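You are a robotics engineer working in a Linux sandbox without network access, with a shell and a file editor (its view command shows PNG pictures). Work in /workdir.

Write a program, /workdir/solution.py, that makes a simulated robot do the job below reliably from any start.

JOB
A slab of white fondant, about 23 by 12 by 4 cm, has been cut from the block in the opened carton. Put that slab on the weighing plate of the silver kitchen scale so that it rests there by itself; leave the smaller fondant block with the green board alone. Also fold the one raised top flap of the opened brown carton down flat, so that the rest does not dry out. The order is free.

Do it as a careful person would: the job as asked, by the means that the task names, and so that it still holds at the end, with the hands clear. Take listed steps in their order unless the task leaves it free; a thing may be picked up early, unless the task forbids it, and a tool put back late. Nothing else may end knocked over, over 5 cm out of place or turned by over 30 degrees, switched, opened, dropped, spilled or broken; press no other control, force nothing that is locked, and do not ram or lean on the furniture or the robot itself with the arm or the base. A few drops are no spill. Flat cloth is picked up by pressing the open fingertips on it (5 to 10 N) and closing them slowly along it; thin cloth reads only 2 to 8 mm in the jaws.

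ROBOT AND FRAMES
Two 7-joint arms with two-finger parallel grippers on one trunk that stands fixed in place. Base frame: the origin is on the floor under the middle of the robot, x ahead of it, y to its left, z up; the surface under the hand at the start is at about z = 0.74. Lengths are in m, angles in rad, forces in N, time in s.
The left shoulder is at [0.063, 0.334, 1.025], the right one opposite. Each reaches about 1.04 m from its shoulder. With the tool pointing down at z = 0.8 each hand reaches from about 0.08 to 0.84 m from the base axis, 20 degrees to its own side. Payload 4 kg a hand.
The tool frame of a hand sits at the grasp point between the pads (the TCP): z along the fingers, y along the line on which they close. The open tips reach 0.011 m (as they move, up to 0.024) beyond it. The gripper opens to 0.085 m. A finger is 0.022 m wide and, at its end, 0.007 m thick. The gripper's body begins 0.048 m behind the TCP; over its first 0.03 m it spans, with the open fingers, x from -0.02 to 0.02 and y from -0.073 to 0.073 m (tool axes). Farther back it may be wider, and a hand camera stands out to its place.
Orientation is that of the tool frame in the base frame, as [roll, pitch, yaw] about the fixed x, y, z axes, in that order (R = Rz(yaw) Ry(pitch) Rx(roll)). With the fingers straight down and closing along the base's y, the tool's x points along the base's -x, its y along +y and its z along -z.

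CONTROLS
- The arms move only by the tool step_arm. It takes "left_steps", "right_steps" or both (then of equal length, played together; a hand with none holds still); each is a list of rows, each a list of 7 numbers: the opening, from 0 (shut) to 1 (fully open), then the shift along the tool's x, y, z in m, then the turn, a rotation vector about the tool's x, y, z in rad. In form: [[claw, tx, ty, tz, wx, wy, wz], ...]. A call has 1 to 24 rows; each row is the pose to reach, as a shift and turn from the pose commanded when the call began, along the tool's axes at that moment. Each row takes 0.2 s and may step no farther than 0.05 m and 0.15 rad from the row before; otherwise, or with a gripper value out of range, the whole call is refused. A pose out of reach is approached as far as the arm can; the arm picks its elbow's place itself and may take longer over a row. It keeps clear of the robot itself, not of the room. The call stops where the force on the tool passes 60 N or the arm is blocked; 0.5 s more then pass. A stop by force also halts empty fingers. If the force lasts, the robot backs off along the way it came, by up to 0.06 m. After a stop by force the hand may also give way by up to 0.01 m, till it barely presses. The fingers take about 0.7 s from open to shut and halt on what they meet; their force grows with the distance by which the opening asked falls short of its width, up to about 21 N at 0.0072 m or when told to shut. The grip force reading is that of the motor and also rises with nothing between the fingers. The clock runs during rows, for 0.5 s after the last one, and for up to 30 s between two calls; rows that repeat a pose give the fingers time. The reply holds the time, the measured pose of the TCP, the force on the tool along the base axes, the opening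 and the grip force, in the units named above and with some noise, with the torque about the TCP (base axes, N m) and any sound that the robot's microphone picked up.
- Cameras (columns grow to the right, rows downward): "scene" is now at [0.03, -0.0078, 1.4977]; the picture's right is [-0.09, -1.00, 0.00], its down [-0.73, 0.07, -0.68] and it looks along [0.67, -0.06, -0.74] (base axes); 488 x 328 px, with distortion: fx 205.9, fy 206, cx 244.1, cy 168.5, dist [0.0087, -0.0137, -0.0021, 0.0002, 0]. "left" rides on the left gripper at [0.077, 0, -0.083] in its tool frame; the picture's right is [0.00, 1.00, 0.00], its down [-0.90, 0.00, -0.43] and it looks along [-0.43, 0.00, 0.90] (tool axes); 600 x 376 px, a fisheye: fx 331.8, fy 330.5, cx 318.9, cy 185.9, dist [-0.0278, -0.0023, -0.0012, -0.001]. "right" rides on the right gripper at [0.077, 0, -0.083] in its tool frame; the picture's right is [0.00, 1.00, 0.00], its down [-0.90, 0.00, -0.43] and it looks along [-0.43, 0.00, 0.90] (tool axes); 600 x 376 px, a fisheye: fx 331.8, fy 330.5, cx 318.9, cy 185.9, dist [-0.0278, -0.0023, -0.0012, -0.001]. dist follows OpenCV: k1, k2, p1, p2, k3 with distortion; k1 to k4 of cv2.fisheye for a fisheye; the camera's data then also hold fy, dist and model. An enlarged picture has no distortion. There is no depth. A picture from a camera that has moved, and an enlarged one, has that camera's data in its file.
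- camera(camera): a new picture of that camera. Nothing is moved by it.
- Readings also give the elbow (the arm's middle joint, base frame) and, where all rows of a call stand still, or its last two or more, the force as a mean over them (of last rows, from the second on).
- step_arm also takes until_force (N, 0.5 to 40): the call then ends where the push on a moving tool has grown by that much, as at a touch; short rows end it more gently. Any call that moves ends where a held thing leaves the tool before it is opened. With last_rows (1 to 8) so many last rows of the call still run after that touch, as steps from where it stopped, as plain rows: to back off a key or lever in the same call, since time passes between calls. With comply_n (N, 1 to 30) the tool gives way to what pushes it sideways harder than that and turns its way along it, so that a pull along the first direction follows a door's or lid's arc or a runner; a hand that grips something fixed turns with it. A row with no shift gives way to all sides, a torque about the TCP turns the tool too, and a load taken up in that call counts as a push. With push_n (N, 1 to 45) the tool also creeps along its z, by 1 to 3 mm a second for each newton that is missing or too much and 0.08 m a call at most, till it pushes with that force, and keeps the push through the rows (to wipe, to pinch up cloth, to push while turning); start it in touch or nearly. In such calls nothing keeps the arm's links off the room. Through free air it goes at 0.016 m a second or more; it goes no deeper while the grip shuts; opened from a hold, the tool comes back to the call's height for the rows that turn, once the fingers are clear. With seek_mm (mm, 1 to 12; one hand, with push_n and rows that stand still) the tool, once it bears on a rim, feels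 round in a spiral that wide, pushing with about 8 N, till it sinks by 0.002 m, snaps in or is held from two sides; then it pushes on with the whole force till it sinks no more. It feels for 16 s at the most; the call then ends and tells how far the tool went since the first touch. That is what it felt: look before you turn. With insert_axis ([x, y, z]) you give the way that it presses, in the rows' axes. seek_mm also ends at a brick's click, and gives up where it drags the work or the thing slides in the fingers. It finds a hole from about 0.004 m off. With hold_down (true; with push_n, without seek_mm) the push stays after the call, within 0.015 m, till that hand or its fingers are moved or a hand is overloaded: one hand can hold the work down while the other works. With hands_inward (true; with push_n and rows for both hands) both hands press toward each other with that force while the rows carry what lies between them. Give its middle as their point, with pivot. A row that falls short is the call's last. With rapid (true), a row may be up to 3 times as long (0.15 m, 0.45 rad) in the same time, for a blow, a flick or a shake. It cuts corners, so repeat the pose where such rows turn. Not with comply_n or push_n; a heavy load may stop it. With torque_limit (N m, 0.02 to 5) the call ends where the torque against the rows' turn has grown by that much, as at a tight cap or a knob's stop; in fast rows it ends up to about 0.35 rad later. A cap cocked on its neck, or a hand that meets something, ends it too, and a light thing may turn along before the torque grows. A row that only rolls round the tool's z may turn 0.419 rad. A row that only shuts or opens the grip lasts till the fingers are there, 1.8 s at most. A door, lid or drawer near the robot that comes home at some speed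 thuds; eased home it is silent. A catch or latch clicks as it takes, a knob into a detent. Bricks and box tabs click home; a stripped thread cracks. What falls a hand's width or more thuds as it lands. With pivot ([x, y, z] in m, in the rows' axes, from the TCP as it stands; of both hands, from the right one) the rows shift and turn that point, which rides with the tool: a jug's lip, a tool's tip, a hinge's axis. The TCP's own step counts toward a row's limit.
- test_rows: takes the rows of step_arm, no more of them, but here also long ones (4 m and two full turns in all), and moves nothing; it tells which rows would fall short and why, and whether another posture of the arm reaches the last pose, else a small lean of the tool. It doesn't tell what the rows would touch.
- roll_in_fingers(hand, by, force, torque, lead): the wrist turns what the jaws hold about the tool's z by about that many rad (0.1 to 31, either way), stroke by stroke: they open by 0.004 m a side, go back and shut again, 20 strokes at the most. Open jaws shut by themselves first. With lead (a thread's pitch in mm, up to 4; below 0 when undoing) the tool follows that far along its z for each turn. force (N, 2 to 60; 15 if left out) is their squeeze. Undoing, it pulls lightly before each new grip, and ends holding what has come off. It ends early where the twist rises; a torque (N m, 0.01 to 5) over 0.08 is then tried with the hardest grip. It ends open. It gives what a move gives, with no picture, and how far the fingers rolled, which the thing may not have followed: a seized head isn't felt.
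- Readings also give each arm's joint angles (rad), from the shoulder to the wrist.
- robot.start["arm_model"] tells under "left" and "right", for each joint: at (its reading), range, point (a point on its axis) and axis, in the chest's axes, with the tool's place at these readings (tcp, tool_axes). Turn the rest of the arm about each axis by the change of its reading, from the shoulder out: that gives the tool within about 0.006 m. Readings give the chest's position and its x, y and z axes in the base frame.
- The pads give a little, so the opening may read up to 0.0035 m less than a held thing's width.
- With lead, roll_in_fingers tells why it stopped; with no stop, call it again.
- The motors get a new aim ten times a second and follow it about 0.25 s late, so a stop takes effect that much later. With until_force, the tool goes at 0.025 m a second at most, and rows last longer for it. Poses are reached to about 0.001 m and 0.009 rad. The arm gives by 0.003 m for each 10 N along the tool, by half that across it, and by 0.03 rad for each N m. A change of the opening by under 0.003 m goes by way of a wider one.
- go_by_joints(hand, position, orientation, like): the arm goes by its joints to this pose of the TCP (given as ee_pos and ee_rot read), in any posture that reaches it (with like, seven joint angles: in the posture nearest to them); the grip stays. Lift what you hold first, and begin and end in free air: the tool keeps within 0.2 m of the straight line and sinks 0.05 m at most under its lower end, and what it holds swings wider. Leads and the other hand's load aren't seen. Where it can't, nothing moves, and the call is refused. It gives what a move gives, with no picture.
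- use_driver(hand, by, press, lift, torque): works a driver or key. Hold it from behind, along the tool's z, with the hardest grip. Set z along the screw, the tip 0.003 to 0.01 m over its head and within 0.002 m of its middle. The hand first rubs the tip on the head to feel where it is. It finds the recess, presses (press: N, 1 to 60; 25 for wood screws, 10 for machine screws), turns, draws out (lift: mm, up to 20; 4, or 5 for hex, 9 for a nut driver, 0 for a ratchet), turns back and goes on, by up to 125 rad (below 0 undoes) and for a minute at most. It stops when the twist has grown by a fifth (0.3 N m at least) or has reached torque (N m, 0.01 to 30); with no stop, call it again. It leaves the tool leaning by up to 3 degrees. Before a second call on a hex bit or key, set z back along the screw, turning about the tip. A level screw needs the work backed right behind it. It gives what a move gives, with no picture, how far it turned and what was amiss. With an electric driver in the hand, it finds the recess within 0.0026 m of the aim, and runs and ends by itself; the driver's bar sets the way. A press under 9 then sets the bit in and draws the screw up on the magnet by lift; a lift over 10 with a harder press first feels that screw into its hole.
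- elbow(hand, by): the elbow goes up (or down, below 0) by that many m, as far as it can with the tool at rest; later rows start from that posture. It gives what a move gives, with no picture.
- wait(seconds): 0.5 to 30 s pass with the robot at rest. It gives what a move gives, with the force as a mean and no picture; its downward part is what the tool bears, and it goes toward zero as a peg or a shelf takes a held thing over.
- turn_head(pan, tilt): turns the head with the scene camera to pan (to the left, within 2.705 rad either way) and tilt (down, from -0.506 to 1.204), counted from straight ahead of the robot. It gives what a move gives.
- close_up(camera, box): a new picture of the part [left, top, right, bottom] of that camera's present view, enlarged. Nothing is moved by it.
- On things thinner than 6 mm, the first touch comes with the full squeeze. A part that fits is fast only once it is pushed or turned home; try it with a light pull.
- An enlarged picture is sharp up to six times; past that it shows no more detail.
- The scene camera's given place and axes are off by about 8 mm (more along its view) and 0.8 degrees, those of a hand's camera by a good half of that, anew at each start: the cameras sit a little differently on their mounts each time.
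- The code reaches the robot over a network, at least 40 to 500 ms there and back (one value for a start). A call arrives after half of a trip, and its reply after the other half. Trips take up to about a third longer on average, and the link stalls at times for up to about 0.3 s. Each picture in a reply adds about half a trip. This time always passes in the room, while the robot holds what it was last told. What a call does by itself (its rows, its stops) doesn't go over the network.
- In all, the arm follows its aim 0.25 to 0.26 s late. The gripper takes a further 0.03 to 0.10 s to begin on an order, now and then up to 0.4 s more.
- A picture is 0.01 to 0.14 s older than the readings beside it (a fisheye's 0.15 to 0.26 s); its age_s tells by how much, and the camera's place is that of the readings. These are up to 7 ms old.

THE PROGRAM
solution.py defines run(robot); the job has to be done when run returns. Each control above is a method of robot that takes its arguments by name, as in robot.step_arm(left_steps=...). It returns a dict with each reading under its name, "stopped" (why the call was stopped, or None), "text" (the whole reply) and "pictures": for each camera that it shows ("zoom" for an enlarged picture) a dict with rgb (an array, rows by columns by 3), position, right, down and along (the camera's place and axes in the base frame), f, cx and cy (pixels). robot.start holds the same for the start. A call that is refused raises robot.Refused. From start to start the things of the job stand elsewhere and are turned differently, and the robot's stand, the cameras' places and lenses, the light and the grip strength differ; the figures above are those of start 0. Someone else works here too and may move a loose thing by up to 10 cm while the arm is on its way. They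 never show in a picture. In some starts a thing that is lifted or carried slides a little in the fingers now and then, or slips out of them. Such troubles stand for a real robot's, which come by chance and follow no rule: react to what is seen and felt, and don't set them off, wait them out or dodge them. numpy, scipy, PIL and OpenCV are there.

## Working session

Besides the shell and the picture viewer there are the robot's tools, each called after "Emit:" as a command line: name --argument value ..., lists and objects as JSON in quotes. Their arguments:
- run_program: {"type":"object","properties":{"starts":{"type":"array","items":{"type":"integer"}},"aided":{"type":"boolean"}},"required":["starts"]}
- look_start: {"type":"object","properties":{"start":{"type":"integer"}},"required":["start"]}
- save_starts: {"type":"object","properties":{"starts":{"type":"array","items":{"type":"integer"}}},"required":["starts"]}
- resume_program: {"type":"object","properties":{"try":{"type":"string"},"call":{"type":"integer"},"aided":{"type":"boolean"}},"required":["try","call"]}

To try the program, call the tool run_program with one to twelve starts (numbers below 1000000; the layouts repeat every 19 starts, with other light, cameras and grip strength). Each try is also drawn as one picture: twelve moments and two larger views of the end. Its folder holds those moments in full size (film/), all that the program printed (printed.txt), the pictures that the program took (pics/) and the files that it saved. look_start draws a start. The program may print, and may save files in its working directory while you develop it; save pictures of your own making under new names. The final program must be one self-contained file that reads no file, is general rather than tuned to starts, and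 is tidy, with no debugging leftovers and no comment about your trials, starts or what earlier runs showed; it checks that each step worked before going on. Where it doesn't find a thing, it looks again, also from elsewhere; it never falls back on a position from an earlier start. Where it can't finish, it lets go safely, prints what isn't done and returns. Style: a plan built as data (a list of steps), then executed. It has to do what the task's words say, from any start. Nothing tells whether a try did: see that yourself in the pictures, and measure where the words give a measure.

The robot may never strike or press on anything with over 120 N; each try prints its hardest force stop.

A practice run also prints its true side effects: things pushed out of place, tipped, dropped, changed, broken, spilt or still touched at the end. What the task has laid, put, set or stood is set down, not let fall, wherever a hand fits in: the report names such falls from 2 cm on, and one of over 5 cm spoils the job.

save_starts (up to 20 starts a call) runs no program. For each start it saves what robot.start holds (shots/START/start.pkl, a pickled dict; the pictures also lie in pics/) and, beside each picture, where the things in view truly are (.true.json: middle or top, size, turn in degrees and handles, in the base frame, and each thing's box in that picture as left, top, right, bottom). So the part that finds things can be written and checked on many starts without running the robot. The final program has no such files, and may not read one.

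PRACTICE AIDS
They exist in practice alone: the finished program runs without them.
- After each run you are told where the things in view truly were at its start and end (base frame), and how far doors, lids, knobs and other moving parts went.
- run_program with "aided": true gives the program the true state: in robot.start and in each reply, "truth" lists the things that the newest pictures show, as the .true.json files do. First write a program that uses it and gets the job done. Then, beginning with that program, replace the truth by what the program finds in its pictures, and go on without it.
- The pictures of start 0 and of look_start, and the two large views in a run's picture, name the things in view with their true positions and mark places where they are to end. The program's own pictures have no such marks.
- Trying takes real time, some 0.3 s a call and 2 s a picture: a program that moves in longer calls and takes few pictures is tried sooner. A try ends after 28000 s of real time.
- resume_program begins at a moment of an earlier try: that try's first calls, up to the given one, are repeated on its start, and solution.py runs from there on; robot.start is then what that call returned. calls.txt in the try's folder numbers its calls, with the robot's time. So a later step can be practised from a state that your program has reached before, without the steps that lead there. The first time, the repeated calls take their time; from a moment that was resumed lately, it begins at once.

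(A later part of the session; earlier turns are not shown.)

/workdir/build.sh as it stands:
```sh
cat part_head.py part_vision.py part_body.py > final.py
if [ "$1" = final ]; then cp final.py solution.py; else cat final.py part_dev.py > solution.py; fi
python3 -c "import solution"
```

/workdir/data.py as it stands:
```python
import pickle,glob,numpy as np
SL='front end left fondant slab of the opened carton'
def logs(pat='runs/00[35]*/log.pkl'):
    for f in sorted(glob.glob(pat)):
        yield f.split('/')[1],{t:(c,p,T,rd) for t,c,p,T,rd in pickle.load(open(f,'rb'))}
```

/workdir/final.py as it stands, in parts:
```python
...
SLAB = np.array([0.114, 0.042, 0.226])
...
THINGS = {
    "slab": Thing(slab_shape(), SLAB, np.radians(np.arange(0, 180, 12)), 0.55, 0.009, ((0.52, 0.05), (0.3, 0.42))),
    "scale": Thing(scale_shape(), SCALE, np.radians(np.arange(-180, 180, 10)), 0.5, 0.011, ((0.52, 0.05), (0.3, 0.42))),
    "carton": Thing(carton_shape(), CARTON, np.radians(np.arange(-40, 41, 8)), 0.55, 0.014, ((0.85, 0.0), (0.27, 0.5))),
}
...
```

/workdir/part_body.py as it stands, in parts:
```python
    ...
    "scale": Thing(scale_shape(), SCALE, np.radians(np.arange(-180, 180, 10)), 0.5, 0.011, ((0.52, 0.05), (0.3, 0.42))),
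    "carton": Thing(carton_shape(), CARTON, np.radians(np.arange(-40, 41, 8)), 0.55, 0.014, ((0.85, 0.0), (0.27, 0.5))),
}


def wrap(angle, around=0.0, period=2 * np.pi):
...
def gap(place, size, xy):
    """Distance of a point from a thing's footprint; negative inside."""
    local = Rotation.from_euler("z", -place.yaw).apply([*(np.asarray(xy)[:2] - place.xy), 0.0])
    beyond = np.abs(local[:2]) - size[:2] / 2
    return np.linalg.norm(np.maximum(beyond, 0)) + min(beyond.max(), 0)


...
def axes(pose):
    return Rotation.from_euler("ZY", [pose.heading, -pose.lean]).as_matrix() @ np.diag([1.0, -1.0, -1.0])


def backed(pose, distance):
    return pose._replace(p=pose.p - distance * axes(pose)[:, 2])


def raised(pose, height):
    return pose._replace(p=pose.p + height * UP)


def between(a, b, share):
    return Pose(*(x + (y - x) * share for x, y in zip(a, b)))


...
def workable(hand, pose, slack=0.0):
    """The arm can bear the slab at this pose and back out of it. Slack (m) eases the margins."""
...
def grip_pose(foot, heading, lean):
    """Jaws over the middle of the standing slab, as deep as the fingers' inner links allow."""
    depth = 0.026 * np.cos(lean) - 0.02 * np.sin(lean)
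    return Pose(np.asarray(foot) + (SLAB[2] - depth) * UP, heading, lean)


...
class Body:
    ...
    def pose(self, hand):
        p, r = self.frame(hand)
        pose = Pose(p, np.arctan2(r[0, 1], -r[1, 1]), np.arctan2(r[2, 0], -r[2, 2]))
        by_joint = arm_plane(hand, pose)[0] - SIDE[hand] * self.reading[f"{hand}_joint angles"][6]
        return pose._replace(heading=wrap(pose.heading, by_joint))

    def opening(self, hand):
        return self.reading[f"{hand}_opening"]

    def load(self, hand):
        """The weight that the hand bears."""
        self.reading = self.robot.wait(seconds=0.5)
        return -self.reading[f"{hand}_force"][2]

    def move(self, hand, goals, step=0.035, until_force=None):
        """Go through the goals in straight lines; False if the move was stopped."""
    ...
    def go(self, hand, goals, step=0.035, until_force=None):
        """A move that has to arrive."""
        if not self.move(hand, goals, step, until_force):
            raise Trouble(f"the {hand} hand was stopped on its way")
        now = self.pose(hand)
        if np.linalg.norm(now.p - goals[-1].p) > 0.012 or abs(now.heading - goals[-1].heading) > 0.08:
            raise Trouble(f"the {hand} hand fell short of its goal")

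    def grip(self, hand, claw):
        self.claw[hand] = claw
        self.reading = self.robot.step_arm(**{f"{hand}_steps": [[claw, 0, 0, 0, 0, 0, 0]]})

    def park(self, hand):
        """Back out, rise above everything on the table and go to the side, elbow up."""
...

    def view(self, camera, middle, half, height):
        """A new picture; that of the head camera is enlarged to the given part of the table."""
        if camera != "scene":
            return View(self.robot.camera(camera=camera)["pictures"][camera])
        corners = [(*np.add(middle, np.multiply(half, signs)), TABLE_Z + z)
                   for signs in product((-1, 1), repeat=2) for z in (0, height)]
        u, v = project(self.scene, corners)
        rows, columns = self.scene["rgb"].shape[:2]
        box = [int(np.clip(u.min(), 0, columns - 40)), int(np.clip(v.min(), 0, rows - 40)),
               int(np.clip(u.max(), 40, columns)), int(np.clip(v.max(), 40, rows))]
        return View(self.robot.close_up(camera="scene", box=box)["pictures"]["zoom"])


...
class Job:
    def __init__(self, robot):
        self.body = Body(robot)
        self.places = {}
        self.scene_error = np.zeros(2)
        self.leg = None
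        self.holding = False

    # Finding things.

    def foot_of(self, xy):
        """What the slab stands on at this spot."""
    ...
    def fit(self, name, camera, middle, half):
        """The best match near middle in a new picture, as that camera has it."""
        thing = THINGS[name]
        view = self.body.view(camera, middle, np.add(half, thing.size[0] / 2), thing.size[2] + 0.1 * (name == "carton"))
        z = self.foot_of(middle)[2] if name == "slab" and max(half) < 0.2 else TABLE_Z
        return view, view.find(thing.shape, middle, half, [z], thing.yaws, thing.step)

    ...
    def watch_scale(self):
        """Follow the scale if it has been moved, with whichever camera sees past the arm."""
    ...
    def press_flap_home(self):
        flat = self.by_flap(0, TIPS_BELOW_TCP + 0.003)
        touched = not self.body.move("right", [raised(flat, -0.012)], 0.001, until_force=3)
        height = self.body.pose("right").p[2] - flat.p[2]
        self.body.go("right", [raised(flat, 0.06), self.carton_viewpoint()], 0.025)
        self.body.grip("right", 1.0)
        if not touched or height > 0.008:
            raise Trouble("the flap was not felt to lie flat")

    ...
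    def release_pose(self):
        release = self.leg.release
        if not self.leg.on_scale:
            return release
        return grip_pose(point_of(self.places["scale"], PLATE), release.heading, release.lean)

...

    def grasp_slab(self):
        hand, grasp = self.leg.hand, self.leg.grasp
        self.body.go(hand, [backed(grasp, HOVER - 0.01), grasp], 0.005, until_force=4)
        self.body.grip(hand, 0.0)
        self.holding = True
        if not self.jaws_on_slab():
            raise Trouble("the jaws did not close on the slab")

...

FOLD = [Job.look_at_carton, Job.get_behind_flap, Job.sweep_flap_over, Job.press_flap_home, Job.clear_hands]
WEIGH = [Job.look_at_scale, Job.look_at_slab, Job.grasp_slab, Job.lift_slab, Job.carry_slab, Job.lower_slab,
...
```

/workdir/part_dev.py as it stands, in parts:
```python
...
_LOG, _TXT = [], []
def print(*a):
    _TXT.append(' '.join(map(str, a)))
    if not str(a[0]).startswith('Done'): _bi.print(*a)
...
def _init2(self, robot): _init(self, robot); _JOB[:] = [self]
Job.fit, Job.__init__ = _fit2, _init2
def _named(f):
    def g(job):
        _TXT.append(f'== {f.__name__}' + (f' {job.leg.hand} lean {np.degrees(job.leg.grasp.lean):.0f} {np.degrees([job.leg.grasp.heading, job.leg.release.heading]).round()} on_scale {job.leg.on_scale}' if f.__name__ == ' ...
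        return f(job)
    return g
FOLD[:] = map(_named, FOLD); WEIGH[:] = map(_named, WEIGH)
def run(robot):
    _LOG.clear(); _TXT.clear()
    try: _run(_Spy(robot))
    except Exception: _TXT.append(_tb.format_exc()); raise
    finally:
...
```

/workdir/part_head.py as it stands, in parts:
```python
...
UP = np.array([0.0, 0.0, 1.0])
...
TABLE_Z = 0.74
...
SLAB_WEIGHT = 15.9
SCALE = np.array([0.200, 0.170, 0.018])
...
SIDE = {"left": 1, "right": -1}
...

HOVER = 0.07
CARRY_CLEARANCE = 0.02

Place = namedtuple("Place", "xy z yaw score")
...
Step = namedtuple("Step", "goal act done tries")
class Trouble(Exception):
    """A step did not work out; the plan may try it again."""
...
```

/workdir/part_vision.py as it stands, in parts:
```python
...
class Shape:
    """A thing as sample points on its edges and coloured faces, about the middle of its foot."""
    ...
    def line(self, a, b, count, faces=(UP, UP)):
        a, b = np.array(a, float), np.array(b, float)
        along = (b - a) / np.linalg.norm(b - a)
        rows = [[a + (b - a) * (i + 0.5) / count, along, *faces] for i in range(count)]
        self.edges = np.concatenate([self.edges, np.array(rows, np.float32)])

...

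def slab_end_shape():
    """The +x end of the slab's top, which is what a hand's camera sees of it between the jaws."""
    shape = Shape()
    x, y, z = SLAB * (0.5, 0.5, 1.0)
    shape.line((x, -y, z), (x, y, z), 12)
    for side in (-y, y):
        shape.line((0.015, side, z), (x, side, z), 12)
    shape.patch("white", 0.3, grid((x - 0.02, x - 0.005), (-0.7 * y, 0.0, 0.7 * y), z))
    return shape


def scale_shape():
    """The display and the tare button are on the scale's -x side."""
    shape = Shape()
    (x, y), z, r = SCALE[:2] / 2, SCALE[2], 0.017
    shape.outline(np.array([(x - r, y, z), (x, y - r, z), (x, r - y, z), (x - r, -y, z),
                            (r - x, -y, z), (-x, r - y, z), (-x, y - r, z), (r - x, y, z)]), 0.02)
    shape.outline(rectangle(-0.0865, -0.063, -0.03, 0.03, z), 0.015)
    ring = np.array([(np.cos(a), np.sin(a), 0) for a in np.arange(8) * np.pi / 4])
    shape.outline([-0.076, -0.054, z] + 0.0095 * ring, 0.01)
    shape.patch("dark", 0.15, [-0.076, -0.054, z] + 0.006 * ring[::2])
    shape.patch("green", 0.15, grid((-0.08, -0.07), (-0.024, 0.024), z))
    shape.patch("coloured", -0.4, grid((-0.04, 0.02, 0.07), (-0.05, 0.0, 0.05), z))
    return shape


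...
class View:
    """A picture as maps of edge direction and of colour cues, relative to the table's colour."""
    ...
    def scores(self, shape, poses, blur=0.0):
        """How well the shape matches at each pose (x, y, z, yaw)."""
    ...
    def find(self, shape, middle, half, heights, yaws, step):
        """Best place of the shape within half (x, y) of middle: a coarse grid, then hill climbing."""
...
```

View /workdir/view/a.png

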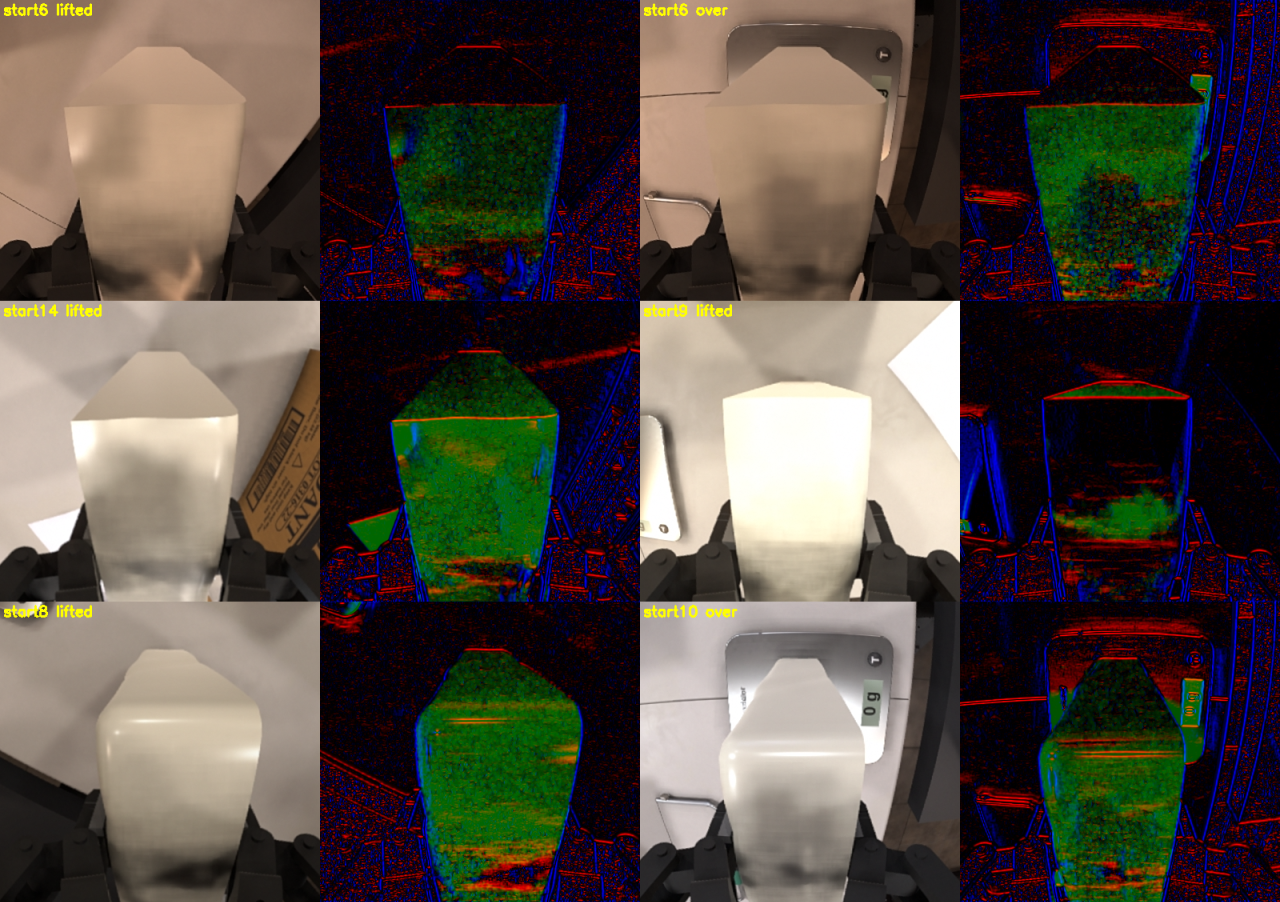

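```bash
cd /workdir && python3 - <<'E'
s=open('part_vision.py').read()
a=s.index('def slab_end_shape'); b=s.index('def scale_shape')
s=s[:a]+'''def slab_top_shape():
    """The two long edges of the slab's top, as far as a hand's camera sees them in front of the jaws."""
    shape = Shape()
    for side in (-SLAB[1] / 2, SLAB[1] / 2):
        shape.line((0.012, side, SLAB[2]), (0.046, side, SLAB[2]), 30)
    return shape


'''+s[b:]
open('part_vision.py','w').write(s)
E
sh build.sh && cat > ev3.py <<'E'
from data import *
import final as F, time, itertools,sys
from scipy.spatial.transform import Rotation
sh=F.slab_top_shape(); B=float(sys.argv[1])
for name,L in logs('runs/005*/log.pkl'):
    out=[]; seat=None
    for tag in('at','lifted','over'):
        if tag not in L: continue
        c,p,T,rd=L[tag]
        if c not in('left','right'): continue
        pos=np.array(rd[c+'_ee_pos']); r=Rotation.from_euler('xyz',rd[c+'_ee_rot']).as_matrix(); h=np.arctan2(r[0,1],-r[1,1]); lean=np.arctan2(r[2,0],-r[2,2])
        v=F.View(p); tc=np.array(T[SL]['centre'])
        z0=tc[2]-0.113
        if tag=='at':
            th=F.THINGS['slab']; pl=v.find(th.shape,pos[:2],(0.12,0.12),[0.74],th.yaws,th.step); d=pl.xy-tc[:2]
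            out.append(f"full al{(d@[np.cos(h),np.sin(h)])*1e3:5.1f} ac{(d@[-np.sin(h),np.cos(h)])*1e3:5.1f} s{pl.score:.2f}")
        if tag!='over': A,D=np.arange(-0.012,0.012,0.0003),np.arange(-0.012,0.02,0.0007)
        else: A,D=seat[0]+np.arange(-0.0006,0.00061,0.0003),seat[1]+np.arange(-0.015,0.05,0.0007)
        S=np.array(list(itertools.product(A,D)))
        P=np.c_[pos[0]-S[:,0]*np.sin(h),pos[1]+S[:,0]*np.cos(h),z0-S[:,1],0*S[:,0]+h]
        sc=v.scores(sh,P,B); seat=S[sc.argmax()]
        out.append(f"{tag} ac{seat[0]*1e3:5.1f} d{seat[1]*1e3:5.1f} s{sc.max():.2f}")
    print(name[4:],f'lean{np.degrees(lean):3.0f}',' | '.join(out))
E
python3 ev3.py 2.5
```

```text
start1 lean -0 full al -4.1 ac  1.5 s0.77 | at ac -0.0 d  5.5 s0.82 | lifted ac  2.7 d  5.5 s0.79 | over ac  3.3 d -2.5 s0.44
start10 lean -0 full al -8.0 ac  1.6 s0.89 | at ac  2.4 d  9.7 s0.84 | lifted ac  2.4 d  9.0 s0.79 | over ac  1.8 d  8.0 s0.64
start12 lean 10 full al  3.1 ac  5.8 s0.81 | at ac  3.9 d -1.5 s1.04 | lifted ac  6.0 d -0.8 s1.02 | over ac  6.3 d -1.8 s0.98
start13 lean 20 full al  3.5 ac  2.0 s0.68 | at ac  1.2 d  7.6 s0.93 | lifted ac  0.9 d  6.2 s0.88 | over ac  0.6 d  4.5 s0.91
start14 lean -0 full al  0.3 ac  0.2 s0.73 | at ac -0.3 d  2.0 s0.75 | lifted ac  1.5 d  0.6 s0.76 | over ac  1.5 d  1.7 s0.73
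start2 lean -0 full al  0.2 ac -2.1 s0.81 | at ac -2.1 d  6.2 s0.93 | lifted ac -3.3 d  4.8 s0.93 | over ac -3.0 d  4.5 s0.83
start3 lean -0 full al  3.7 ac  1.7 s0.71 | at ac  0.6 d  3.4 s0.70 | lifted ac  1.5 d  2.7 s0.65 | over ac  1.5 d  3.1 s0.68
start5 lean -0 full al -0.7 ac  5.7 s0.61 | at ac  6.9 d -1.5 s0.77 | lifted ac  7.2 d -2.2 s0.75 | over ac  7.8 d -1.8 s0.74
start6 lean  0 full al  5.3 ac -0.5 s0.45 | at ac -0.3 d -0.1 s0.75 | lifted ac  0.6 d -0.8 s0.74 | over ac  0.9 d -0.4 s0.73
start7 lean  0 full al  5.5 ac  2.9 s0.48 | at ac  3.0 d -2.2 s0.74 | lifted ac  3.6 d -2.9 s0.76 | over ac  4.2 d -1.8 s0.83
start8 lean  0 full al  2.5 ac -5.4 s0.75 | at ac -5.1 d  3.4 s0.87 | lifted ac -5.1 d  2.7 s0.82 | over ac -5.7 d  2.4 s0.77
start9 lean 10 full al -0.7 ac  0.5 s0.51 | at ac -0.6 d -0.1 s0.83 | lifted ac  0.6 d -0.1 s0.88 | over ac  1.2 d -1.1 s0.70
```

```bash
cd /workdir && sed -i 's/seat\[0\]+np.arange(-0.0006,0.00061,0.0003),seat\[1\]+np.arange(-0.015,0.05,0.0007)/np.arange(-0.012,0.012,0.0003),np.arange(-0.012,0.06,0.0007)/; s/np.arange(-0.012,0.02,0.0007)/np.arange(-0.012,0.06,0.0007)/' ev3.py && python3 ev3.py 2.5 | sed 's/full[^|]*|//' && python3 ev3.py 4 | sed 's/full[^|]*|//'
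```

```text
start1 lean -0  at ac -0.0 d  5.5 s0.82 | lifted ac  2.7 d  5.5 s0.79 | over ac  1.2 d  5.5 s0.79
start10 lean -0  at ac  2.4 d  9.7 s0.84 | lifted ac  2.4 d  9.0 s0.79 | over ac  1.8 d  8.3 s0.64
start12 lean 10  at ac  3.9 d -1.5 s1.04 | lifted ac  6.0 d -0.8 s1.02 | over ac  6.3 d -1.5 s0.98
start13 lean 20  at ac  1.2 d  7.6 s0.93 | lifted ac  0.9 d  6.2 s0.88 | over ac  0.6 d  4.8 s0.91
start14 lean -0  at ac -0.3 d  2.0 s0.75 | lifted ac  1.5 d  0.6 s0.76 | over ac  1.5 d  1.3 s0.73
start2 lean -0  at ac -2.1 d  6.2 s0.93 | lifted ac -3.3 d  4.8 s0.93 | over ac -3.0 d  4.8 s0.84
start3 lean -0  at ac  0.6 d  3.4 s0.70 | lifted ac  1.5 d  2.7 s0.65 | over ac  1.5 d  2.7 s0.67
start5 lean -0  at ac  6.9 d -1.5 s0.77 | lifted ac  7.2 d -2.2 s0.75 | over ac  7.8 d -2.2 s0.74
start6 lean  0  at ac -0.3 d -0.1 s0.75 | lifted ac  0.6 d -0.8 s0.74 | over ac  0.9 d -0.1 s0.73
start7 lean  0  at ac  3.0 d -2.2 s0.74 | lifted ac  3.6 d -2.9 s0.76 | over ac  4.5 d -0.8 s0.85
start8 lean  0  at ac -5.1 d  3.4 s0.87 | lifted ac -5.1 d  2.7 s0.82 | over ac -6.0 d  2.7 s0.77
start9 lean 10  at ac -0.6 d -0.1 s0.83 | lifted ac  0.6 d -0.1 s0.88 | over ac  1.2 d -0.8 s0.70
start1 lean -0  at ac -0.3 d  6.2 s0.81 | lifted ac  2.4 d  6.2 s0.78 | over ac  0.9 d  6.2 s0.82
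start10 lean -0  at ac  2.4 d  9.7 s0.82 | lifted ac  2.1 d  9.0 s0.80 | over ac  1.8 d  8.3 s0.60
start12 lean 10  at ac  3.9 d -1.5 s1.14 | lifted ac  7.8 d-11.3 s1.20 | over ac  6.3 d -1.5 s1.06
start13 lean 20  at ac  1.5 d  9.0 s0.94 | lifted ac  1.2 d  6.9 s0.91 | over ac  0.3 d  4.1 s0.91
start14 lean -0  at ac -0.3 d  2.0 s0.70 | lifted ac  1.5 d  0.6 s0.75 | over ac  1.5 d  1.3 s0.71
start2 lean -0  at ac -2.1 d  6.2 s0.97 | lifted ac -3.6 d  4.8 s1.02 | over ac -3.3 d  5.5 s0.91
start3 lean -0  at ac  0.9 d  3.4 s0.69 | lifted ac  1.8 d  2.7 s0.64 | over ac  1.5 d  2.7 s0.65
start5 lean -0  at ac  6.9 d -1.5 s0.75 | lifted ac  7.2 d -2.2 s0.75 | over ac  7.8 d -2.2 s0.75
start6 lean  0  at ac -0.3 d  0.6 s0.78 | lifted ac  0.9 d -0.1 s0.81 | over ac  1.2 d  0.6 s0.82
start7 lean  0  at ac  3.0 d -2.2 s0.74 | lifted ac  3.9 d -2.9 s0.78 | over ac  4.5 d -1.5 s0.96
start8 lean  0  at ac -5.4 d  3.4 s0.92 | lifted ac -5.4 d  2.7 s0.89 | over ac -6.3 d  3.4 s0.87
start9 lean 10  at ac -0.6 d -0.1 s0.82 | lifted ac  0.9 d  0.6 s0.91 | over ac  4.2 d-12.0 s0.66
```

```bash
cd /workdir && cp part_body.py part_body_v1.py && python3 - <<'E'
s=open('part_body.py').read()
def rep(a,b,n=1):
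    global s
    assert s.count(a)==n,(a,s.count(a))
    s=s.replace(a,b)
rep('''0.014, ((0.85, 0.0), (0.27, 0.5))),
}
''','''0.014, ((0.85, 0.0), (0.27, 0.5))),
}
SLAB_TOP = slab_top_shape()
''')
rep('''    def load(self, hand):
        """The weight that the hand bears."""
        self.reading = self.robot.wait(seconds=0.5)
        return -self.reading[f"{hand}_force"][2]
''','''    def load(self, hand):
        """The weight that the hand bears, and the sideways push on it."""
        self.reading = self.robot.wait(seconds=0.5)
        x, y, z = self.reading[f"{hand}_force"]
        return -z, np.hypot(x, y)
''')
rep('''    def view(self, camera, middle, half, height):
        """A new picture; that of the head camera is enlarged to the given part of the table."""
        if camera != "scene":
            return View(self.robot.camera(camera=camera)["pictures"][camera])
''','''    def hand_view(self, hand):
        self.reading = self.robot.camera(camera=hand)
        return View(self.reading["pictures"][hand])

    def view(self, camera, middle, half, height):
        """A new picture; that of the head camera is enlarged to the given part of the table."""
        if camera != "scene":
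            return self.hand_view(camera)
''')
rep('''        self.holding = False

    # Finding''','''        self.holding = False
        self.seat = 0.0
        self.slide = 0.0

    # Finding''')
rep('''[raised(flat, -0.012)], 0.001, until_force=3)''','''[raised(flat, -0.012)], 0.0005, until_force=3)''')
a=s.index('    def grasp_slab(self):'); b=s.index('FOLD = [')
s=s[:a]+'''    def reach_round_slab(self):
        hand, grasp = self.leg.hand, self.leg.grasp
        self.body.go(hand, [backed(grasp, HOVER - 0.01), grasp], 0.005, until_force=4)
        _, slab = self.fit("slab", hand, grasp.p[:2], (0.12, 0.12))
        if np.linalg.norm(slab.xy - grasp.p[:2]) > 0.02:
            raise Trouble("the slab is not between the jaws")

    def grasp_slab(self):
        self.body.grip(self.leg.hand, 0.0)
        self.holding = True
        if not self.jaws_on_slab():
            raise Trouble("the jaws did not close on the slab")
        self.seat, self.slide = self.sight_seat(), 0.0

    def jaws_on_slab(self):
        return abs(self.body.opening(self.leg.hand) - SLAB[1]) < 0.008

    def sight_seat(self):
        """How much lower in the jaws than in a full grip the hand's camera sees the slab's top."""
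        view = self.body.hand_view(self.leg.hand)
        now = self.body.pose(self.leg.hand)
        foot = now.p - grip_pose(np.zeros(3), now.heading, now.lean).p
        shifts = np.array(list(product(np.arange(-0.012, 0.012, 0.0003), np.arange(-0.012, 0.06, 0.0007))))
        feet = foot + shifts @ (axes(now)[:, 1], -UP)
        scores = view.scores(SLAB_TOP, np.column_stack([feet, np.full(len(feet), now.heading)]), 2.5)
        return shifts[scores.argmax(), 1]

    def holding_at(self, pose, foot_z):
        """This grip pose at the height that puts the held slab's foot at foot_z."""
        return grip_pose((*pose.p[:2], foot_z + self.slide), pose.heading, pose.lean)

    def gap_to_scale(self):
        return gap(self.places["scale"], SCALE, self.body.pose(self.leg.hand).p)

    def lift_slab(self):
        """Have the slab hang free, its foot just above the plate's height, however far it has slid."""
        hand = self.leg.hand
        for _ in range(5):
            now = self.body.pose(hand)
            goal = self.holding_at(now, CARRY_Z)
            if goal.p[2] - now.p[2] > 0.003:
                self.body.go(hand, [goal], 0.006)
            if not self.jaws_on_slab():
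                raise Trouble("the slab has slipped out of the jaws")
            self.slide = max(self.sight_seat() - self.seat, 0.0)
            if self.slide > MOST_SLIDE and self.gap_to_scale() > OFF_SCALE:
                raise Trouble("the slab has slid so far that it needs a new grip")
            weight, push = self.body.load(hand)
            if self.holding_at(now, CARRY_Z).p[2] - self.body.pose(hand).p[2] < 0.006:
                if weight < 0.75 * SLAB_WEIGHT or push > 4:
                    raise Trouble("the slab does not hang free")
                return
        raise Trouble("the slab cannot be kept up")

    def carry_slab(self):
        """In short stretches that end at any change of force, with a look at the grip and the scale after each."""
        hand = self.leg.hand
        for _ in range(20):
            self.watch_scale()
            self.leg = self.leg._replace(release=self.release_pose())
            if not workable(hand, self.leg.release, 0.025):
                raise Trouble("the scale is now out of this arm's reach")
            now, goal = self.body.pose(hand), self.leg.release
            distance = np.linalg.norm((goal.p - now.p)[:2])
            if distance < 0.005 and abs(goal.heading - now.heading) < 0.05:
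                return
            goal = between(now, goal, 1 / np.ceil(distance / 0.15 + 1e-6))
            self.body.move(hand, [self.holding_at(goal, CARRY_Z)], 0.01, until_force=5)
            self.lift_slab()
        raise Trouble("the slab could not be brought over its place")

    def set_down(self, support_z):
        """Lower the slab until it touches, then sink by as much as the arm gives until it stands by itself."""
        hand = self.leg.hand
        for _ in range(10):
            weight, _ = self.body.load(hand)
            now = self.body.pose(hand)
            if weight < 3:
                return True
            if weight < 0.8 * SLAB_WEIGHT:
                self.body.move(hand, [raised(now, -0.0003 * weight)], 0.002)
            elif self.body.move(hand, [self.holding_at(now, support_z - 0.01)], 0.003, until_force=6):
                break
        return False

    def lower_slab(self):
        if not self.set_down(TABLE_Z + SCALE[2] * self.leg.on_scale):
            raise Trouble("nothing bore the slab at its place")

    def let_go(self):
        hand = self.leg.hand
        self.body.grip(hand, 1.0)
        self.holding = False
        self.body.move(hand, [backed(self.body.pose(hand), HOVER)], 0.012)

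    # Recovery.

    def put_away_slab(self):
        """Stand a held slab where it is, or where it was taken from if it is over the scale's edge."""
        if not self.holding:
            return
        if self.jaws_on_slab():
            if ON_SCALE < self.gap_to_scale() < OFF_SCALE:
                path = [self.holding_at(pose, CARRY_Z) for pose in (self.body.pose(self.leg.hand), self.leg.grasp)]
                self.body.move(self.leg.hand, path, 0.006)
            self.slide = 0.0
            self.set_down(TABLE_Z)
        self.let_go()

    def withdraw(self):
        for hand in SIDE:
            if self.body.pose(hand).p[2] < 1.05:
                self.body.move(hand, [backed(self.body.pose(hand), 0.05)], 0.012)
            self.body.park(hand)
            if self.body.claw[hand] < 1:
                self.body.grip(hand, 1.0)


FOLD = [Job.look_at_carton, Job.get_behind_flap, Job.sweep_flap_over, Job.press_flap_home, Job.clear_hands]
WEIGH = [Job.look_at_scale, Job.look_at_slab, Job.reach_round_slab, Job.grasp_slab, Job.lift_slab, Job.carry_slab,
         Job.lower_slab, Job.let_go, Job.clear_hands]
RECOVER = [Job.put_away_slab, Job.withdraw]
PLAN = [
    Step("the hands are out of the head camera's view", [Job.clear_hands], Job.hands_are_clear, 2),
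    Step("the carton's flap lies flat", FOLD, Job.flap_is_flat, 3),
    Step("the slab stands on the scale's plate", WEIGH, Job.slab_is_on_plate, 10),
    Step("the carton's flap still lies flat", FOLD, Job.flap_is_flat, 1),
    Step("the hands are clear", [Job.clear_hands], Job.hands_are_clear, 2),
]


def recover(job, refused):
    for action in RECOVER:
        try:
            action(job)
        except refused as refusal:
            print(f"While letting go: {refusal}")


def achieve(job, step, refused):
    """Check the step's goal and, while it is not met and tries are left, run its actions."""
    for tries_left in range(step.tries, -1, -1):
        try:
            if step.done(job):
                return True
            for action in step.act if tries_left else []:
                action(job)
        except (Trouble, refused) as trouble:
            print(f"While seeing to it that {step.goal}: {trouble}")
            recover(job, refused)
    return False


def run(robot):
    job = Job(robot)
    for step in PLAN:
        print(f"{'Done' if achieve(job, step, robot.Refused) else 'NOT DONE'}: {step.goal}")
'''
open('part_body.py','w').write(s)
s=open('part_head.py').read()
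rep('''HOVER = 0.07
CARRY_CLEARANCE = 0.02
''','''# Handling (m). ON_SCALE and OFF_SCALE bound the distances from the scale's edge at which the slab would tip.
HOVER = 0.07
CARRY_Z = TABLE_Z + SCALE[2] + 0.018
MOST_SLIDE = 0.018
ON_SCALE, OFF_SCALE = -0.06, 0.08
''')
open('part_head.py','w').write(s)
s=open('part_dev.py').read()
rep('''Job.fit, Job.__init__ = _fit2, _init2
''','''Job.fit, Job.__init__ = _fit2, _init2
_seat = Job.sight_seat
def _seat2(self):
    d = _seat(self)
    t = [t for k, t in self.body.robot.T.items() if k.startswith('front end left')]
    now = self.body.pose(self.leg.hand)
    true = now.p[2] - grip_pose(np.zeros(3), 0, now.lean).p[2] - (t[0]['centre'][2] - 0.113) if t else np.nan
    _TXT.append(f"    seat {d*1e3:.1f} ref {self.seat*1e3:.1f} slide {(d-self.seat)*1e3:.1f} true {true*1e3:.1f}")
    return d
Job.sight_seat = _seat2
''')
rep("FOLD[:] = map(_named, FOLD); WEIGH[:] = map(_named, WEIGH)","FOLD[:] = map(_named, FOLD); WEIGH[:] = map(_named, WEIGH); RECOVER[:] = map(_named, RECOVER)")
open('part_dev.py','w').write(s)
E
sh build.sh
```

```text
(no output)
```

Emit:
run_program --starts '[102,100,112,113,114,115]' --aided true

```text
start 102: the program crashed; ended at 92 s after 27 calls; force stops 0; side effects: none; picture: runs/008_start102/film.png
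truly, at the start (base frame, m): front end left fondant slab of the opened carton middle [0.453, -0.021, 0.853], turned -28.0 degrees; kitchen scale pan top [0.62, 0.25, 0.758], turned -90.0 degrees; opened carton right flap middle [0.896, -0.179, 1.037], turned to 120.0 degrees (shut 0.0, open 150.0)
truly, at the end (base frame, m): front end left fondant slab of the opened carton middle [0.453, -0.021, 0.853], turned -28.0 degrees; kitchen scale pan top [0.62, 0.25, 0.758], turned -90.0 degrees; opened carton right flap middle [0.891, -0.092, 0.989], turned to -0.0 degrees (shut 0.0, open 150.0); kitchen scale middle [0.602, 0.25, 0.749], turned -90.0 degrees; kitchen scale tare button middle [0.526, 0.195, 0.759], slid to -0.0 (shut 0.0, open 0.002); opened carton left flap middle [0.818, 0.031, 0.989], turned to -0.0 degrees (shut 0.0, open 150.0); opened carton front flap middle [0.788, -0.033, 0.985], turned to -0.0 degrees (shut 0.0, open 150.0); blue liner sheet middle [0.888, -0.028, 0.972]; taped carton front flap middle [0.854, 0.575, 0.985], turned to -0.0 degrees (shut 0.0, open 150.0); opened carton torn flap middle [0.982, 0.043, 0.996], turned to -0.0 degrees (shut 0.0, open 150.0); wire bow middle [0.548, 0.55, 0.75], turned -90.0 degrees; taped carton right flap middle [0.955, 0.515, 0.989], turned to -0.0 degrees (shut 0.0, open 150.0); yellow-ended wooden block middle [0.719, -0.472, 0.797], turned -135.0 degrees; opened fondant carton middle [0.888, -0.028, 0.863], turned -87.0 degrees
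truly, parts that move: opened carton right flap turns from 0 (shut) to 150 (open) degrees: 120 at the start, -0 to 120 on the way, -0 at the end; taped carton front flap turns from 0 (shut) to 150 (open) degrees: -0 at the start, -0 to -0 on the way, -0 at the end; opened carton front flap turns from 0 (shut) to 150 (open) degrees: -0 at the start, -0 to -0 on the way, -0 at the end; opened carton left flap turns from 0 (shut) to 150 (open) degrees: -0 at the start, -0 to -0 on the way, -0 at the end; opened carton back flap turns from 0 (shut) to 150 (open) degrees: -0 at the start, -0 to -0 on the way, -0 at the end; opened carton torn flap turns from 0 (shut) to 150 (open) degrees: -0 at the start, -0 to -0 on the way, -0 at the end; kitchen scale tare button slides from 0 (shut) to 2 (open) mm: -0 at the start, -0 to -0 on the way, -0 at the end; taped carton right flap turns from 0 (shut) to 150 (open) degrees: -0 at the start, -0 to -0 on the way, -0 at the end
Traceback (most recent call last):
  File "solution.py", line 883, in run
    try: _run(_Spy(robot))
         ~~~~^^^^^^^^^^^^^
  File "solution.py", line 833, in run
    print(f"{'Done' if achieve(job, step, robot.Refused) else 'NOT DONE'}: {step.goal}")
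                       ~~~~~~~^^^^^^^^^^^^^^^^^^^^^^^^^^
  File "solution.py", line 823, in achieve
    action(job)
    ~~~~~~^^^^^
  File "solution.py", line 878, in g
    return f(job)
  File "solution.py", line 669, in look_at_slab
    self.hover_over(before.grasp)
    ~~~~~~~~~~~~~~~^^^^^^^^^^^^^^
  File "solution.py", line 655, in hover_over
    now = self.body.pose(hand)
  File "solution.py", line 417, in pose
    p, r = self.frame(hand)
           ~~~~~~~~~~^^^^^^
  File "solution.py", line 413, in frame
    return (np.array(self.reading[f"{hand}_ee_pos"]),
                     ~~~~~~~~~~~~^^^^^^^^^^^^^^^^^^
KeyError: 'left_ee_pos'

start 100: the program crashed; ended at 92 s after 27 calls; force stops 0; side effects: none; picture: runs/008_start100/film.png
truly, at the start (base frame, m): front end left fondant slab of the opened carton middle [0.521, -0.093, 0.853], turned 13.0 degrees; kitchen scale pan top [0.394, 0.2, 0.758], turned -90.0 degrees; opened carton right flap middle [0.896, -0.229, 1.037], turned to 120.0 degrees (shut 0.0, open 150.0); kitchen scale tare button middle [0.3, 0.145, 0.759], slid to -0.0 (shut 0.0, open 0.002); kitchen scale middle [0.376, 0.2, 0.749], turned -90.0 degrees
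truly, at the end (base frame, m): front end left fondant slab of the opened carton middle [0.521, -0.093, 0.853], turned 13.0 degrees; kitchen scale pan top [0.394, 0.2, 0.758], turned -90.0 degrees; opened carton right flap middle [0.891, -0.142, 0.989], turned to -0.0 degrees (shut 0.0, open 150.0); kitchen scale middle [0.376, 0.2, 0.749], turned -90.0 degrees; kitchen scale tare button middle [0.3, 0.145, 0.759], slid to -0.0 (shut 0.0, open 0.002); wire bow middle [0.548, 0.5, 0.75], turned -90.0 degrees; taped carton front flap middle [0.854, 0.525, 0.985], turned to -0.0 degrees (shut 0.0, open 150.0)
truly, parts that move: opened carton right flap turns from 0 (shut) to 150 (open) degrees: 120 at the start, -0 to 120 on the way, -0 at the end; kitchen scale tare button slides from 0 (shut) to 2 (open) mm: -0 at the start, -0 to -0 on the way, -0 at the end; taped carton front flap turns from 0 (shut) to 150 (open) degrees: -0 at the start, -0 to -0 on the way, -0 at the end; opened carton front flap turns from 0 (shut) to 150 (open) degrees: -0 at the start, -0 to -0 on the way, -0 at the end; opened carton left flap turns from 0 (shut) to 150 (open) degrees: -0 at the start, -0 to -0 on the way, -0 at the end; opened carton back flap turns from 0 (shut) to 150 (open) degrees: -0 at the start, -0 to -0 on the way, -0 at the end; opened carton torn flap turns from 0 (shut) to 150 (open) degrees: -0 at the start, -0 to -0 on the way, -0 at the end
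Traceback (most recent call last):
  File "solution.py", line 883, in run
    try: _run(_Spy(robot))
         ~~~~^^^^^^^^^^^^^
  File "solution.py", line 833, in run
    print(f"{'Done' if achieve(job, step, robot.Refused) else 'NOT DONE'}: {step.goal}")
                       ~~~~~~~^^^^^^^^^^^^^^^^^^^^^^^^^^
  File "solution.py", line 823, in achieve
    action(job)
    ~~~~~~^^^^^
  File "solution.py", line 878, in g
    return f(job)
  File "solution.py", line 669, in look_at_slab
    self.hover_over(before.grasp)
    ~~~~~~~~~~~~~~~^^^^^^^^^^^^^^
  File "solution.py", line 655, in hover_over
    now = self.body.pose(hand)
  File "solution.py", line 417, in pose
    p, r = self.frame(hand)
           ~~~~~~~~~~^^^^^^
  File "solution.py", line 413, in frame
    return (np.array(self.reading[f"{hand}_ee_pos"]),
                     ~~~~~~~~~~~~^^^^^^^^^^^^^^^^^^
KeyError: 'right_ee_pos'

start 112: the program crashed; ended at 86 s after 26 calls; force stops 0; side effects: none; picture: runs/008_start112/film.png
truly, at the start (base frame, m): front end left fondant slab of the opened carton middle [0.399, -0.046, 0.853], turned -141.0 degrees; kitchen scale pan top [0.464, 0.2, 0.758], turned -90.0 degrees; opened carton right flap middle [0.946, -0.229, 1.037], turned to 120.0 degrees (shut 0.0, open 150.0); kitchen scale tare button middle [0.37, 0.145, 0.759], slid to -0.0 (shut 0.0, open 0.002)
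truly, at the end (base frame, m): front end left fondant slab of the opened carton middle [0.399, -0.046, 0.853], turned -141.0 degrees; kitchen scale pan top [0.464, 0.2, 0.758], turned -90.0 degrees; opened carton right flap middle [0.941, -0.142, 0.989], turned to -0.0 degrees (shut 0.0, open 150.0); kitchen scale middle [0.446, 0.2, 0.749], turned -90.0 degrees; kitchen scale tare button middle [0.37, 0.145, 0.759], slid to -0.0 (shut 0.0, open 0.002); wire bow middle [0.598, 0.5, 0.75], turned -90.0 degrees
truly, parts that move: opened carton right flap turns from 0 (shut) to 150 (open) degrees: 120 at the start, -0 to 120 on the way, -0 at the end; kitchen scale tare button slides from 0 (shut) to 2 (open) mm: -0 at the start, -0 to -0 on the way, -0 at the end; opened carton front flap turns from 0 (shut) to 150 (open) degrees: -0 at the start, -0 to -0 on the way, -0 at the end; opened carton left flap turns from 0 (shut) to 150 (open) degrees: -0 at the start, -0 to -0 on the way, -0 at the end; opened carton back flap turns from 0 (shut) to 150 (open) degrees: -0 at the start, -0 to -0 on the way, -0 at the end; opened carton torn flap turns from 0 (shut) to 150 (open) degrees: -0 at the start, -0 to -0 on the way, -0 at the end
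Traceback (most recent call last):
  File "solution.py", line 883, in run
    try: _run(_Spy(robot))
         ~~~~^^^^^^^^^^^^^
  File "solution.py", line 833, in run
    print(f"{'Done' if achieve(job, step, robot.Refused) else 'NOT DONE'}: {step.goal}")
                       ~~~~~~~^^^^^^^^^^^^^^^^^^^^^^^^^^
  File "solution.py", line 823, in achieve
    action(job)
    ~~~~~~^^^^^
  File "solution.py", line 878, in g
    return f(job)
  File "solution.py", line 669, in look_at_slab
    self.hover_over(before.grasp)
    ~~~~~~~~~~~~~~~^^^^^^^^^^^^^^
  File "solution.py", line 655, in hover_over
    now = self.body.pose(hand)
  File "solution.py", line 417, in pose
    p, r = self.frame(hand)
           ~~~~~~~~~~^^^^^^
  File "solution.py", line 413, in frame
    return (np.array(self.reading[f"{hand}_ee_pos"]),
                     ~~~~~~~~~~~~^^^^^^^^^^^^^^^^^^
KeyError: 'left_ee_pos'

start 113: the program crashed; ended at 87 s after 26 calls; force stops 0; side effects: none; picture: runs/008_start113/film.png
truly, at the start (base frame, m): front end left fondant slab of the opened carton middle [0.415, -0.069, 0.853], turned 51.0 degrees; kitchen scale pan top [0.547, 0.2, 0.758], turned -90.0 degrees; opened carton right flap middle [0.896, -0.229, 1.037], turned to 120.0 degrees (shut 0.0, open 150.0); kitchen scale tare button middle [0.453, 0.145, 0.759], slid to -0.0 (shut 0.0, open 0.002)
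truly, at the end (base frame, m): front end left fondant slab of the opened carton middle [0.415, -0.069, 0.853], turned 51.0 degrees; kitchen scale pan top [0.547, 0.2, 0.758], turned -90.0 degrees; opened carton right flap middle [0.891, -0.142, 0.989], turned to -0.0 degrees (shut 0.0, open 150.0); kitchen scale middle [0.529, 0.2, 0.749], turned -90.0 degrees; kitchen scale tare button middle [0.453, 0.145, 0.759], slid to -0.0 (shut 0.0, open 0.002); opened carton left flap middle [0.818, -0.019, 0.989], turned to -0.0 degrees (shut 0.0, open 150.0); opened carton front flap middle [0.788, -0.083, 0.985], turned to -0.0 degrees (shut 0.0, open 150.0); wire bow middle [0.548, 0.5, 0.75], turned -90.0 degrees; yellow-ended wooden block middle [0.719, -0.522, 0.797], turned -135.0 degrees; blue liner sheet middle [0.888, -0.078, 0.972]; taped carton front flap middle [0.854, 0.525, 0.985], turned to -0.0 degrees (shut 0.0, open 150.0); bottom wax paper sheet middle [0.612, -0.397, 0.74]; middle wax paper sheet middle [0.613, -0.395, 0.741]; top wax paper sheet middle [0.614, -0.393, 0.741]
truly, parts that move: opened carton right flap turns from 0 (shut) to 150 (open) degrees: 120 at the start, -0 to 120 on the way, -0 at the end; kitchen scale tare button slides from 0 (shut) to 2 (open) mm: -0 at the start, -0 to -0 on the way, -0 at the end; taped carton front flap turns from 0 (shut) to 150 (open) degrees: -0 at the start, -0 to -0 on the way, -0 at the end; opened carton front flap turns from 0 (shut) to 150 (open) degrees: -0 at the start, -0 to -0 on the way, -0 at the end; opened carton left flap turns from 0 (shut) to 150 (open) degrees: -0 at the start, -0 to -0 on the way, -0 at the end; opened carton back flap turns from 0 (shut) to 150 (open) degrees: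 -0 at the start, -0 to -0 on the way, -0 at the end; opened carton torn flap turns from 0 (shut) to 150 (open) degrees: -0 at the start, -0 to -0 on the way, -0 at the end
Traceback (most recent call last):
  File "solution.py", line 883, in run
    try: _run(_Spy(robot))
         ~~~~^^^^^^^^^^^^^
  File "solution.py", line 833, in run
    print(f"{'Done' if achieve(job, step, robot.Refused) else 'NOT DONE'}: {step.goal}")
                       ~~~~~~~^^^^^^^^^^^^^^^^^^^^^^^^^^
  File "solution.py", line 823, in achieve
    action(job)
    ~~~~~~^^^^^
  File "solution.py", line 878, in g
    return f(job)
  File "solution.py", line 669, in look_at_slab
    self.hover_over(before.grasp)
    ~~~~~~~~~~~~~~~^^^^^^^^^^^^^^
  File "solution.py", line 655, in hover_over
    now = self.body.pose(hand)
  File "solution.py", line 417, in pose
    p, r = self.frame(hand)
           ~~~~~~~~~~^^^^^^
  File "solution.py", line 413, in frame
    return (np.array(self.reading[f"{hand}_ee_pos"]),
                     ~~~~~~~~~~~~^^^^^^^^^^^^^^^^^^
KeyError: 'left_ee_pos'

start 114: the program crashed; ended at 94 s after 26 calls; force stops 0; side effects: none; picture: runs/008_start114/film.png
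truly, at the start (base frame, m): front end left fondant slab of the opened carton middle [0.587, -0.06, 0.853], turned -7.0 degrees; kitchen scale pan top [0.492, 0.2, 0.758], turned -90.0 degrees; opened carton right flap middle [0.946, -0.229, 1.037], turned to 120.0 degrees (shut 0.0, open 150.0); kitchen scale tare button middle [0.398, 0.145, 0.759], slid to -0.0 (shut 0.0, open 0.002); kitchen scale middle [0.474, 0.2, 0.749], turned -90.0 degrees
truly, at the end (base frame, m): front end left fondant slab of the opened carton middle [0.587, -0.06, 0.853], turned -7.0 degrees; kitchen scale pan top [0.492, 0.2, 0.758], turned -90.0 degrees; opened carton right flap middle [0.941, -0.142, 0.989], turned to -0.0 degrees (shut 0.0, open 150.0); kitchen scale middle [0.474, 0.2, 0.749], turned -90.0 degrees; kitchen scale tare button middle [0.398, 0.145, 0.759], slid to -0.0 (shut 0.0, open 0.002); wire bow middle [0.598, 0.5, 0.75], turned -90.0 degrees; opened carton left flap middle [0.868, -0.019, 0.989], turned to -0.0 degrees (shut 0.0, open 150.0)
truly, parts that move: opened carton right flap turns from 0 (shut) to 150 (open) degrees: 120 at the start, -0 to 120 on the way, -0 at the end; kitchen scale tare button slides from 0 (shut) to 2 (open) mm: -0 at the start, -0 to -0 on the way, -0 at the end; opened carton front flap turns from 0 (shut) to 150 (open) degrees: -0 at the start, -0 to -0 on the way, -0 at the end; opened carton left flap turns from 0 (shut) to 150 (open) degrees: -0 at the start, -0 to -0 on the way, -0 at the end; opened carton back flap turns from 0 (shut) to 150 (open) degrees: -0 at the start, -0 to -0 on the way, -0 at the end; opened carton torn flap turns from 0 (shut) to 150 (open) degrees: -0 at the start, -0 to -0 on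 the way, -0 at the end
Traceback (most recent call last):
  File "solution.py", line 883, in run
    try: _run(_Spy(robot))
         ~~~~^^^^^^^^^^^^^
  File "solution.py", line 833, in run
    print(f"{'Done' if achieve(job, step, robot.Refused) else 'NOT DONE'}: {step.goal}")
                       ~~~~~~~^^^^^^^^^^^^^^^^^^^^^^^^^^
  File "solution.py", line 823, in achieve
    action(job)
    ~~~~~~^^^^^
  File "solution.py", line 878, in g
    return f(job)
  File "solution.py", line 669, in look_at_slab
    self.hover_over(before.grasp)
    ~~~~~~~~~~~~~~~^^^^^^^^^^^^^^
  File "solution.py", line 655, in hover_over
    now = self.body.pose(hand)
  File "solution.py", line 417, in pose
    p, r = self.frame(hand)
           ~~~~~~~~~~^^^^^^
  File "solution.py", line 413, in frame
    return (np.array(self.reading[f"{hand}_ee_pos"]),
                     ~~~~~~~~~~~~^^^^^^^^^^^^^^^^^^
KeyError: 'left_ee_pos'

start 115: the program crashed; ended at 82 s after 26 calls; force stops 0; side effects: none; picture: runs/008_start115/film.png
truly, at the start (base frame, m): front end left fondant slab of the opened carton middle [0.383, -0.118, 0.853], turned -178.0 degrees; kitchen scale pan top [0.376, 0.15, 0.758], turned -90.0 degrees; opened carton right flap middle [0.896, -0.279, 1.037], turned to 120.0 degrees (shut 0.0, open 150.0); opened carton left flap middle [0.818, -0.069, 0.989], turned to -0.0 degrees (shut 0.0, open 150.0); opened carton front flap middle [0.788, -0.133, 0.985], turned to -0.0 degrees (shut 0.0, open 150.0); kitchen scale middle [0.358, 0.15, 0.749], turned -90.0 degrees; kitchen scale tare button middle [0.282, 0.095, 0.759], slid to -0.0 (shut 0.0, open 0.002)
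truly, at the end (base frame, m): front end left fondant slab of the opened carton middle [0.383, -0.118, 0.853], turned -178.0 degrees; kitchen scale pan top [0.376, 0.15, 0.758], turned -90.0 degrees; opened carton right flap middle [0.891, -0.192, 0.989], turned to -0.0 degrees (shut 0.0, open 150.0); kitchen scale middle [0.358, 0.15, 0.749], turned -90.0 degrees; kitchen scale tare button middle [0.282, 0.095, 0.759], slid to -0.0 (shut 0.0, open 0.002); wire bow middle [0.548, 0.45, 0.75], turned -90.0 degrees; yellow-ended wooden block middle [0.719, -0.572, 0.797], turned -135.0 degrees; bottom wax paper sheet middle [0.612, -0.447, 0.74]; middle wax paper sheet middle [0.613, -0.445, 0.741]; top wax paper sheet middle [0.614, -0.443, 0.741]
truly, parts that move: opened carton right flap turns from 0 (shut) to 150 (open) degrees: 120 at the start, -0 to 120 on the way, -0 at the end; opened carton left flap turns from 0 (shut) to 150 (open) degrees: -0 at the start, -0 to -0 on the way, -0 at the end; opened carton front flap turns from 0 (shut) to 150 (open) degrees: -0 at the start, -0 to -0 on the way, -0 at the end; kitchen scale tare button slides from 0 (shut) to 2 (open) mm: -0 at the start, -0 to -0 on the way, -0 at the end; taped carton front flap turns from 0 (shut) to 150 (open) degrees: -0 at the start, -0 to -0 on the way, -0 at the end; opened carton back flap turns from 0 (shut) to 150 (open) degrees: -0 at the start, -0 to -0 on the way, -0 at the end; opened carton torn flap turns from 0 (shut) to 150 (open) degrees: -0 at the start, -0 to -0 on the way, -0 at the end
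Traceback (most recent call last):
  File "solution.py", line 883, in run
    try: _run(_Spy(robot))
         ~~~~^^^^^^^^^^^^^
  File "solution.py", line 833, in run
    print(f"{'Done' if achieve(job, step, robot.Refused) else 'NOT DONE'}: {step.goal}")
                       ~~~~~~~^^^^^^^^^^^^^^^^^^^^^^^^^^
  File "solution.py", line 823, in achieve
    action(job)
    ~~~~~~^^^^^
  File "solution.py", line 878, in g
    return f(job)
  File "solution.py", line 669, in look_at_slab
    self.hover_over(before.grasp)
    ~~~~~~~~~~~~~~~^^^^^^^^^^^^^^
  File "solution.py", line 655, in hover_over
    now = self.body.pose(hand)
  File "solution.py", line 417, in pose
    p, r = self.frame(hand)
           ~~~~~~~~~~^^^^^^
  File "solution.py", line 413, in frame
    return (np.array(self.reading[f"{hand}_ee_pos"]),
                     ~~~~~~~~~~~~^^^^^^^^^^^^^^^^^^
KeyError: 'left_ee_pos'
```

```bash
cd /workdir && python3 - <<'E'
s=open('part_body.py').read()
def rep(a,b,n=1):
    global s
    assert s.count(a)==n,(a,s.count(a))
    s=s.replace(a,b)
rep('''        self.reading = self.robot.camera(camera=hand)
        return View(self.reading["pictures"][hand])
''','''        return View(self.robot.camera(camera=hand)["pictures"][hand])
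''')
rep('''            if not self.jaws_on_slab():
                raise Trouble("the slab has slipped out of the jaws")
''','''            weight, push = self.body.load(hand)
            if not self.jaws_on_slab():
                raise Trouble("the slab has slipped out of the jaws")
''')
rep('''needs a new grip")
            weight, push = self.body.load(hand)
''','''needs a new grip")
''')
open('part_body.py','w').write(s)
E
sh build.sh; grep -h heard runs/008*/log.txt | wc -l
```

```text
2
```

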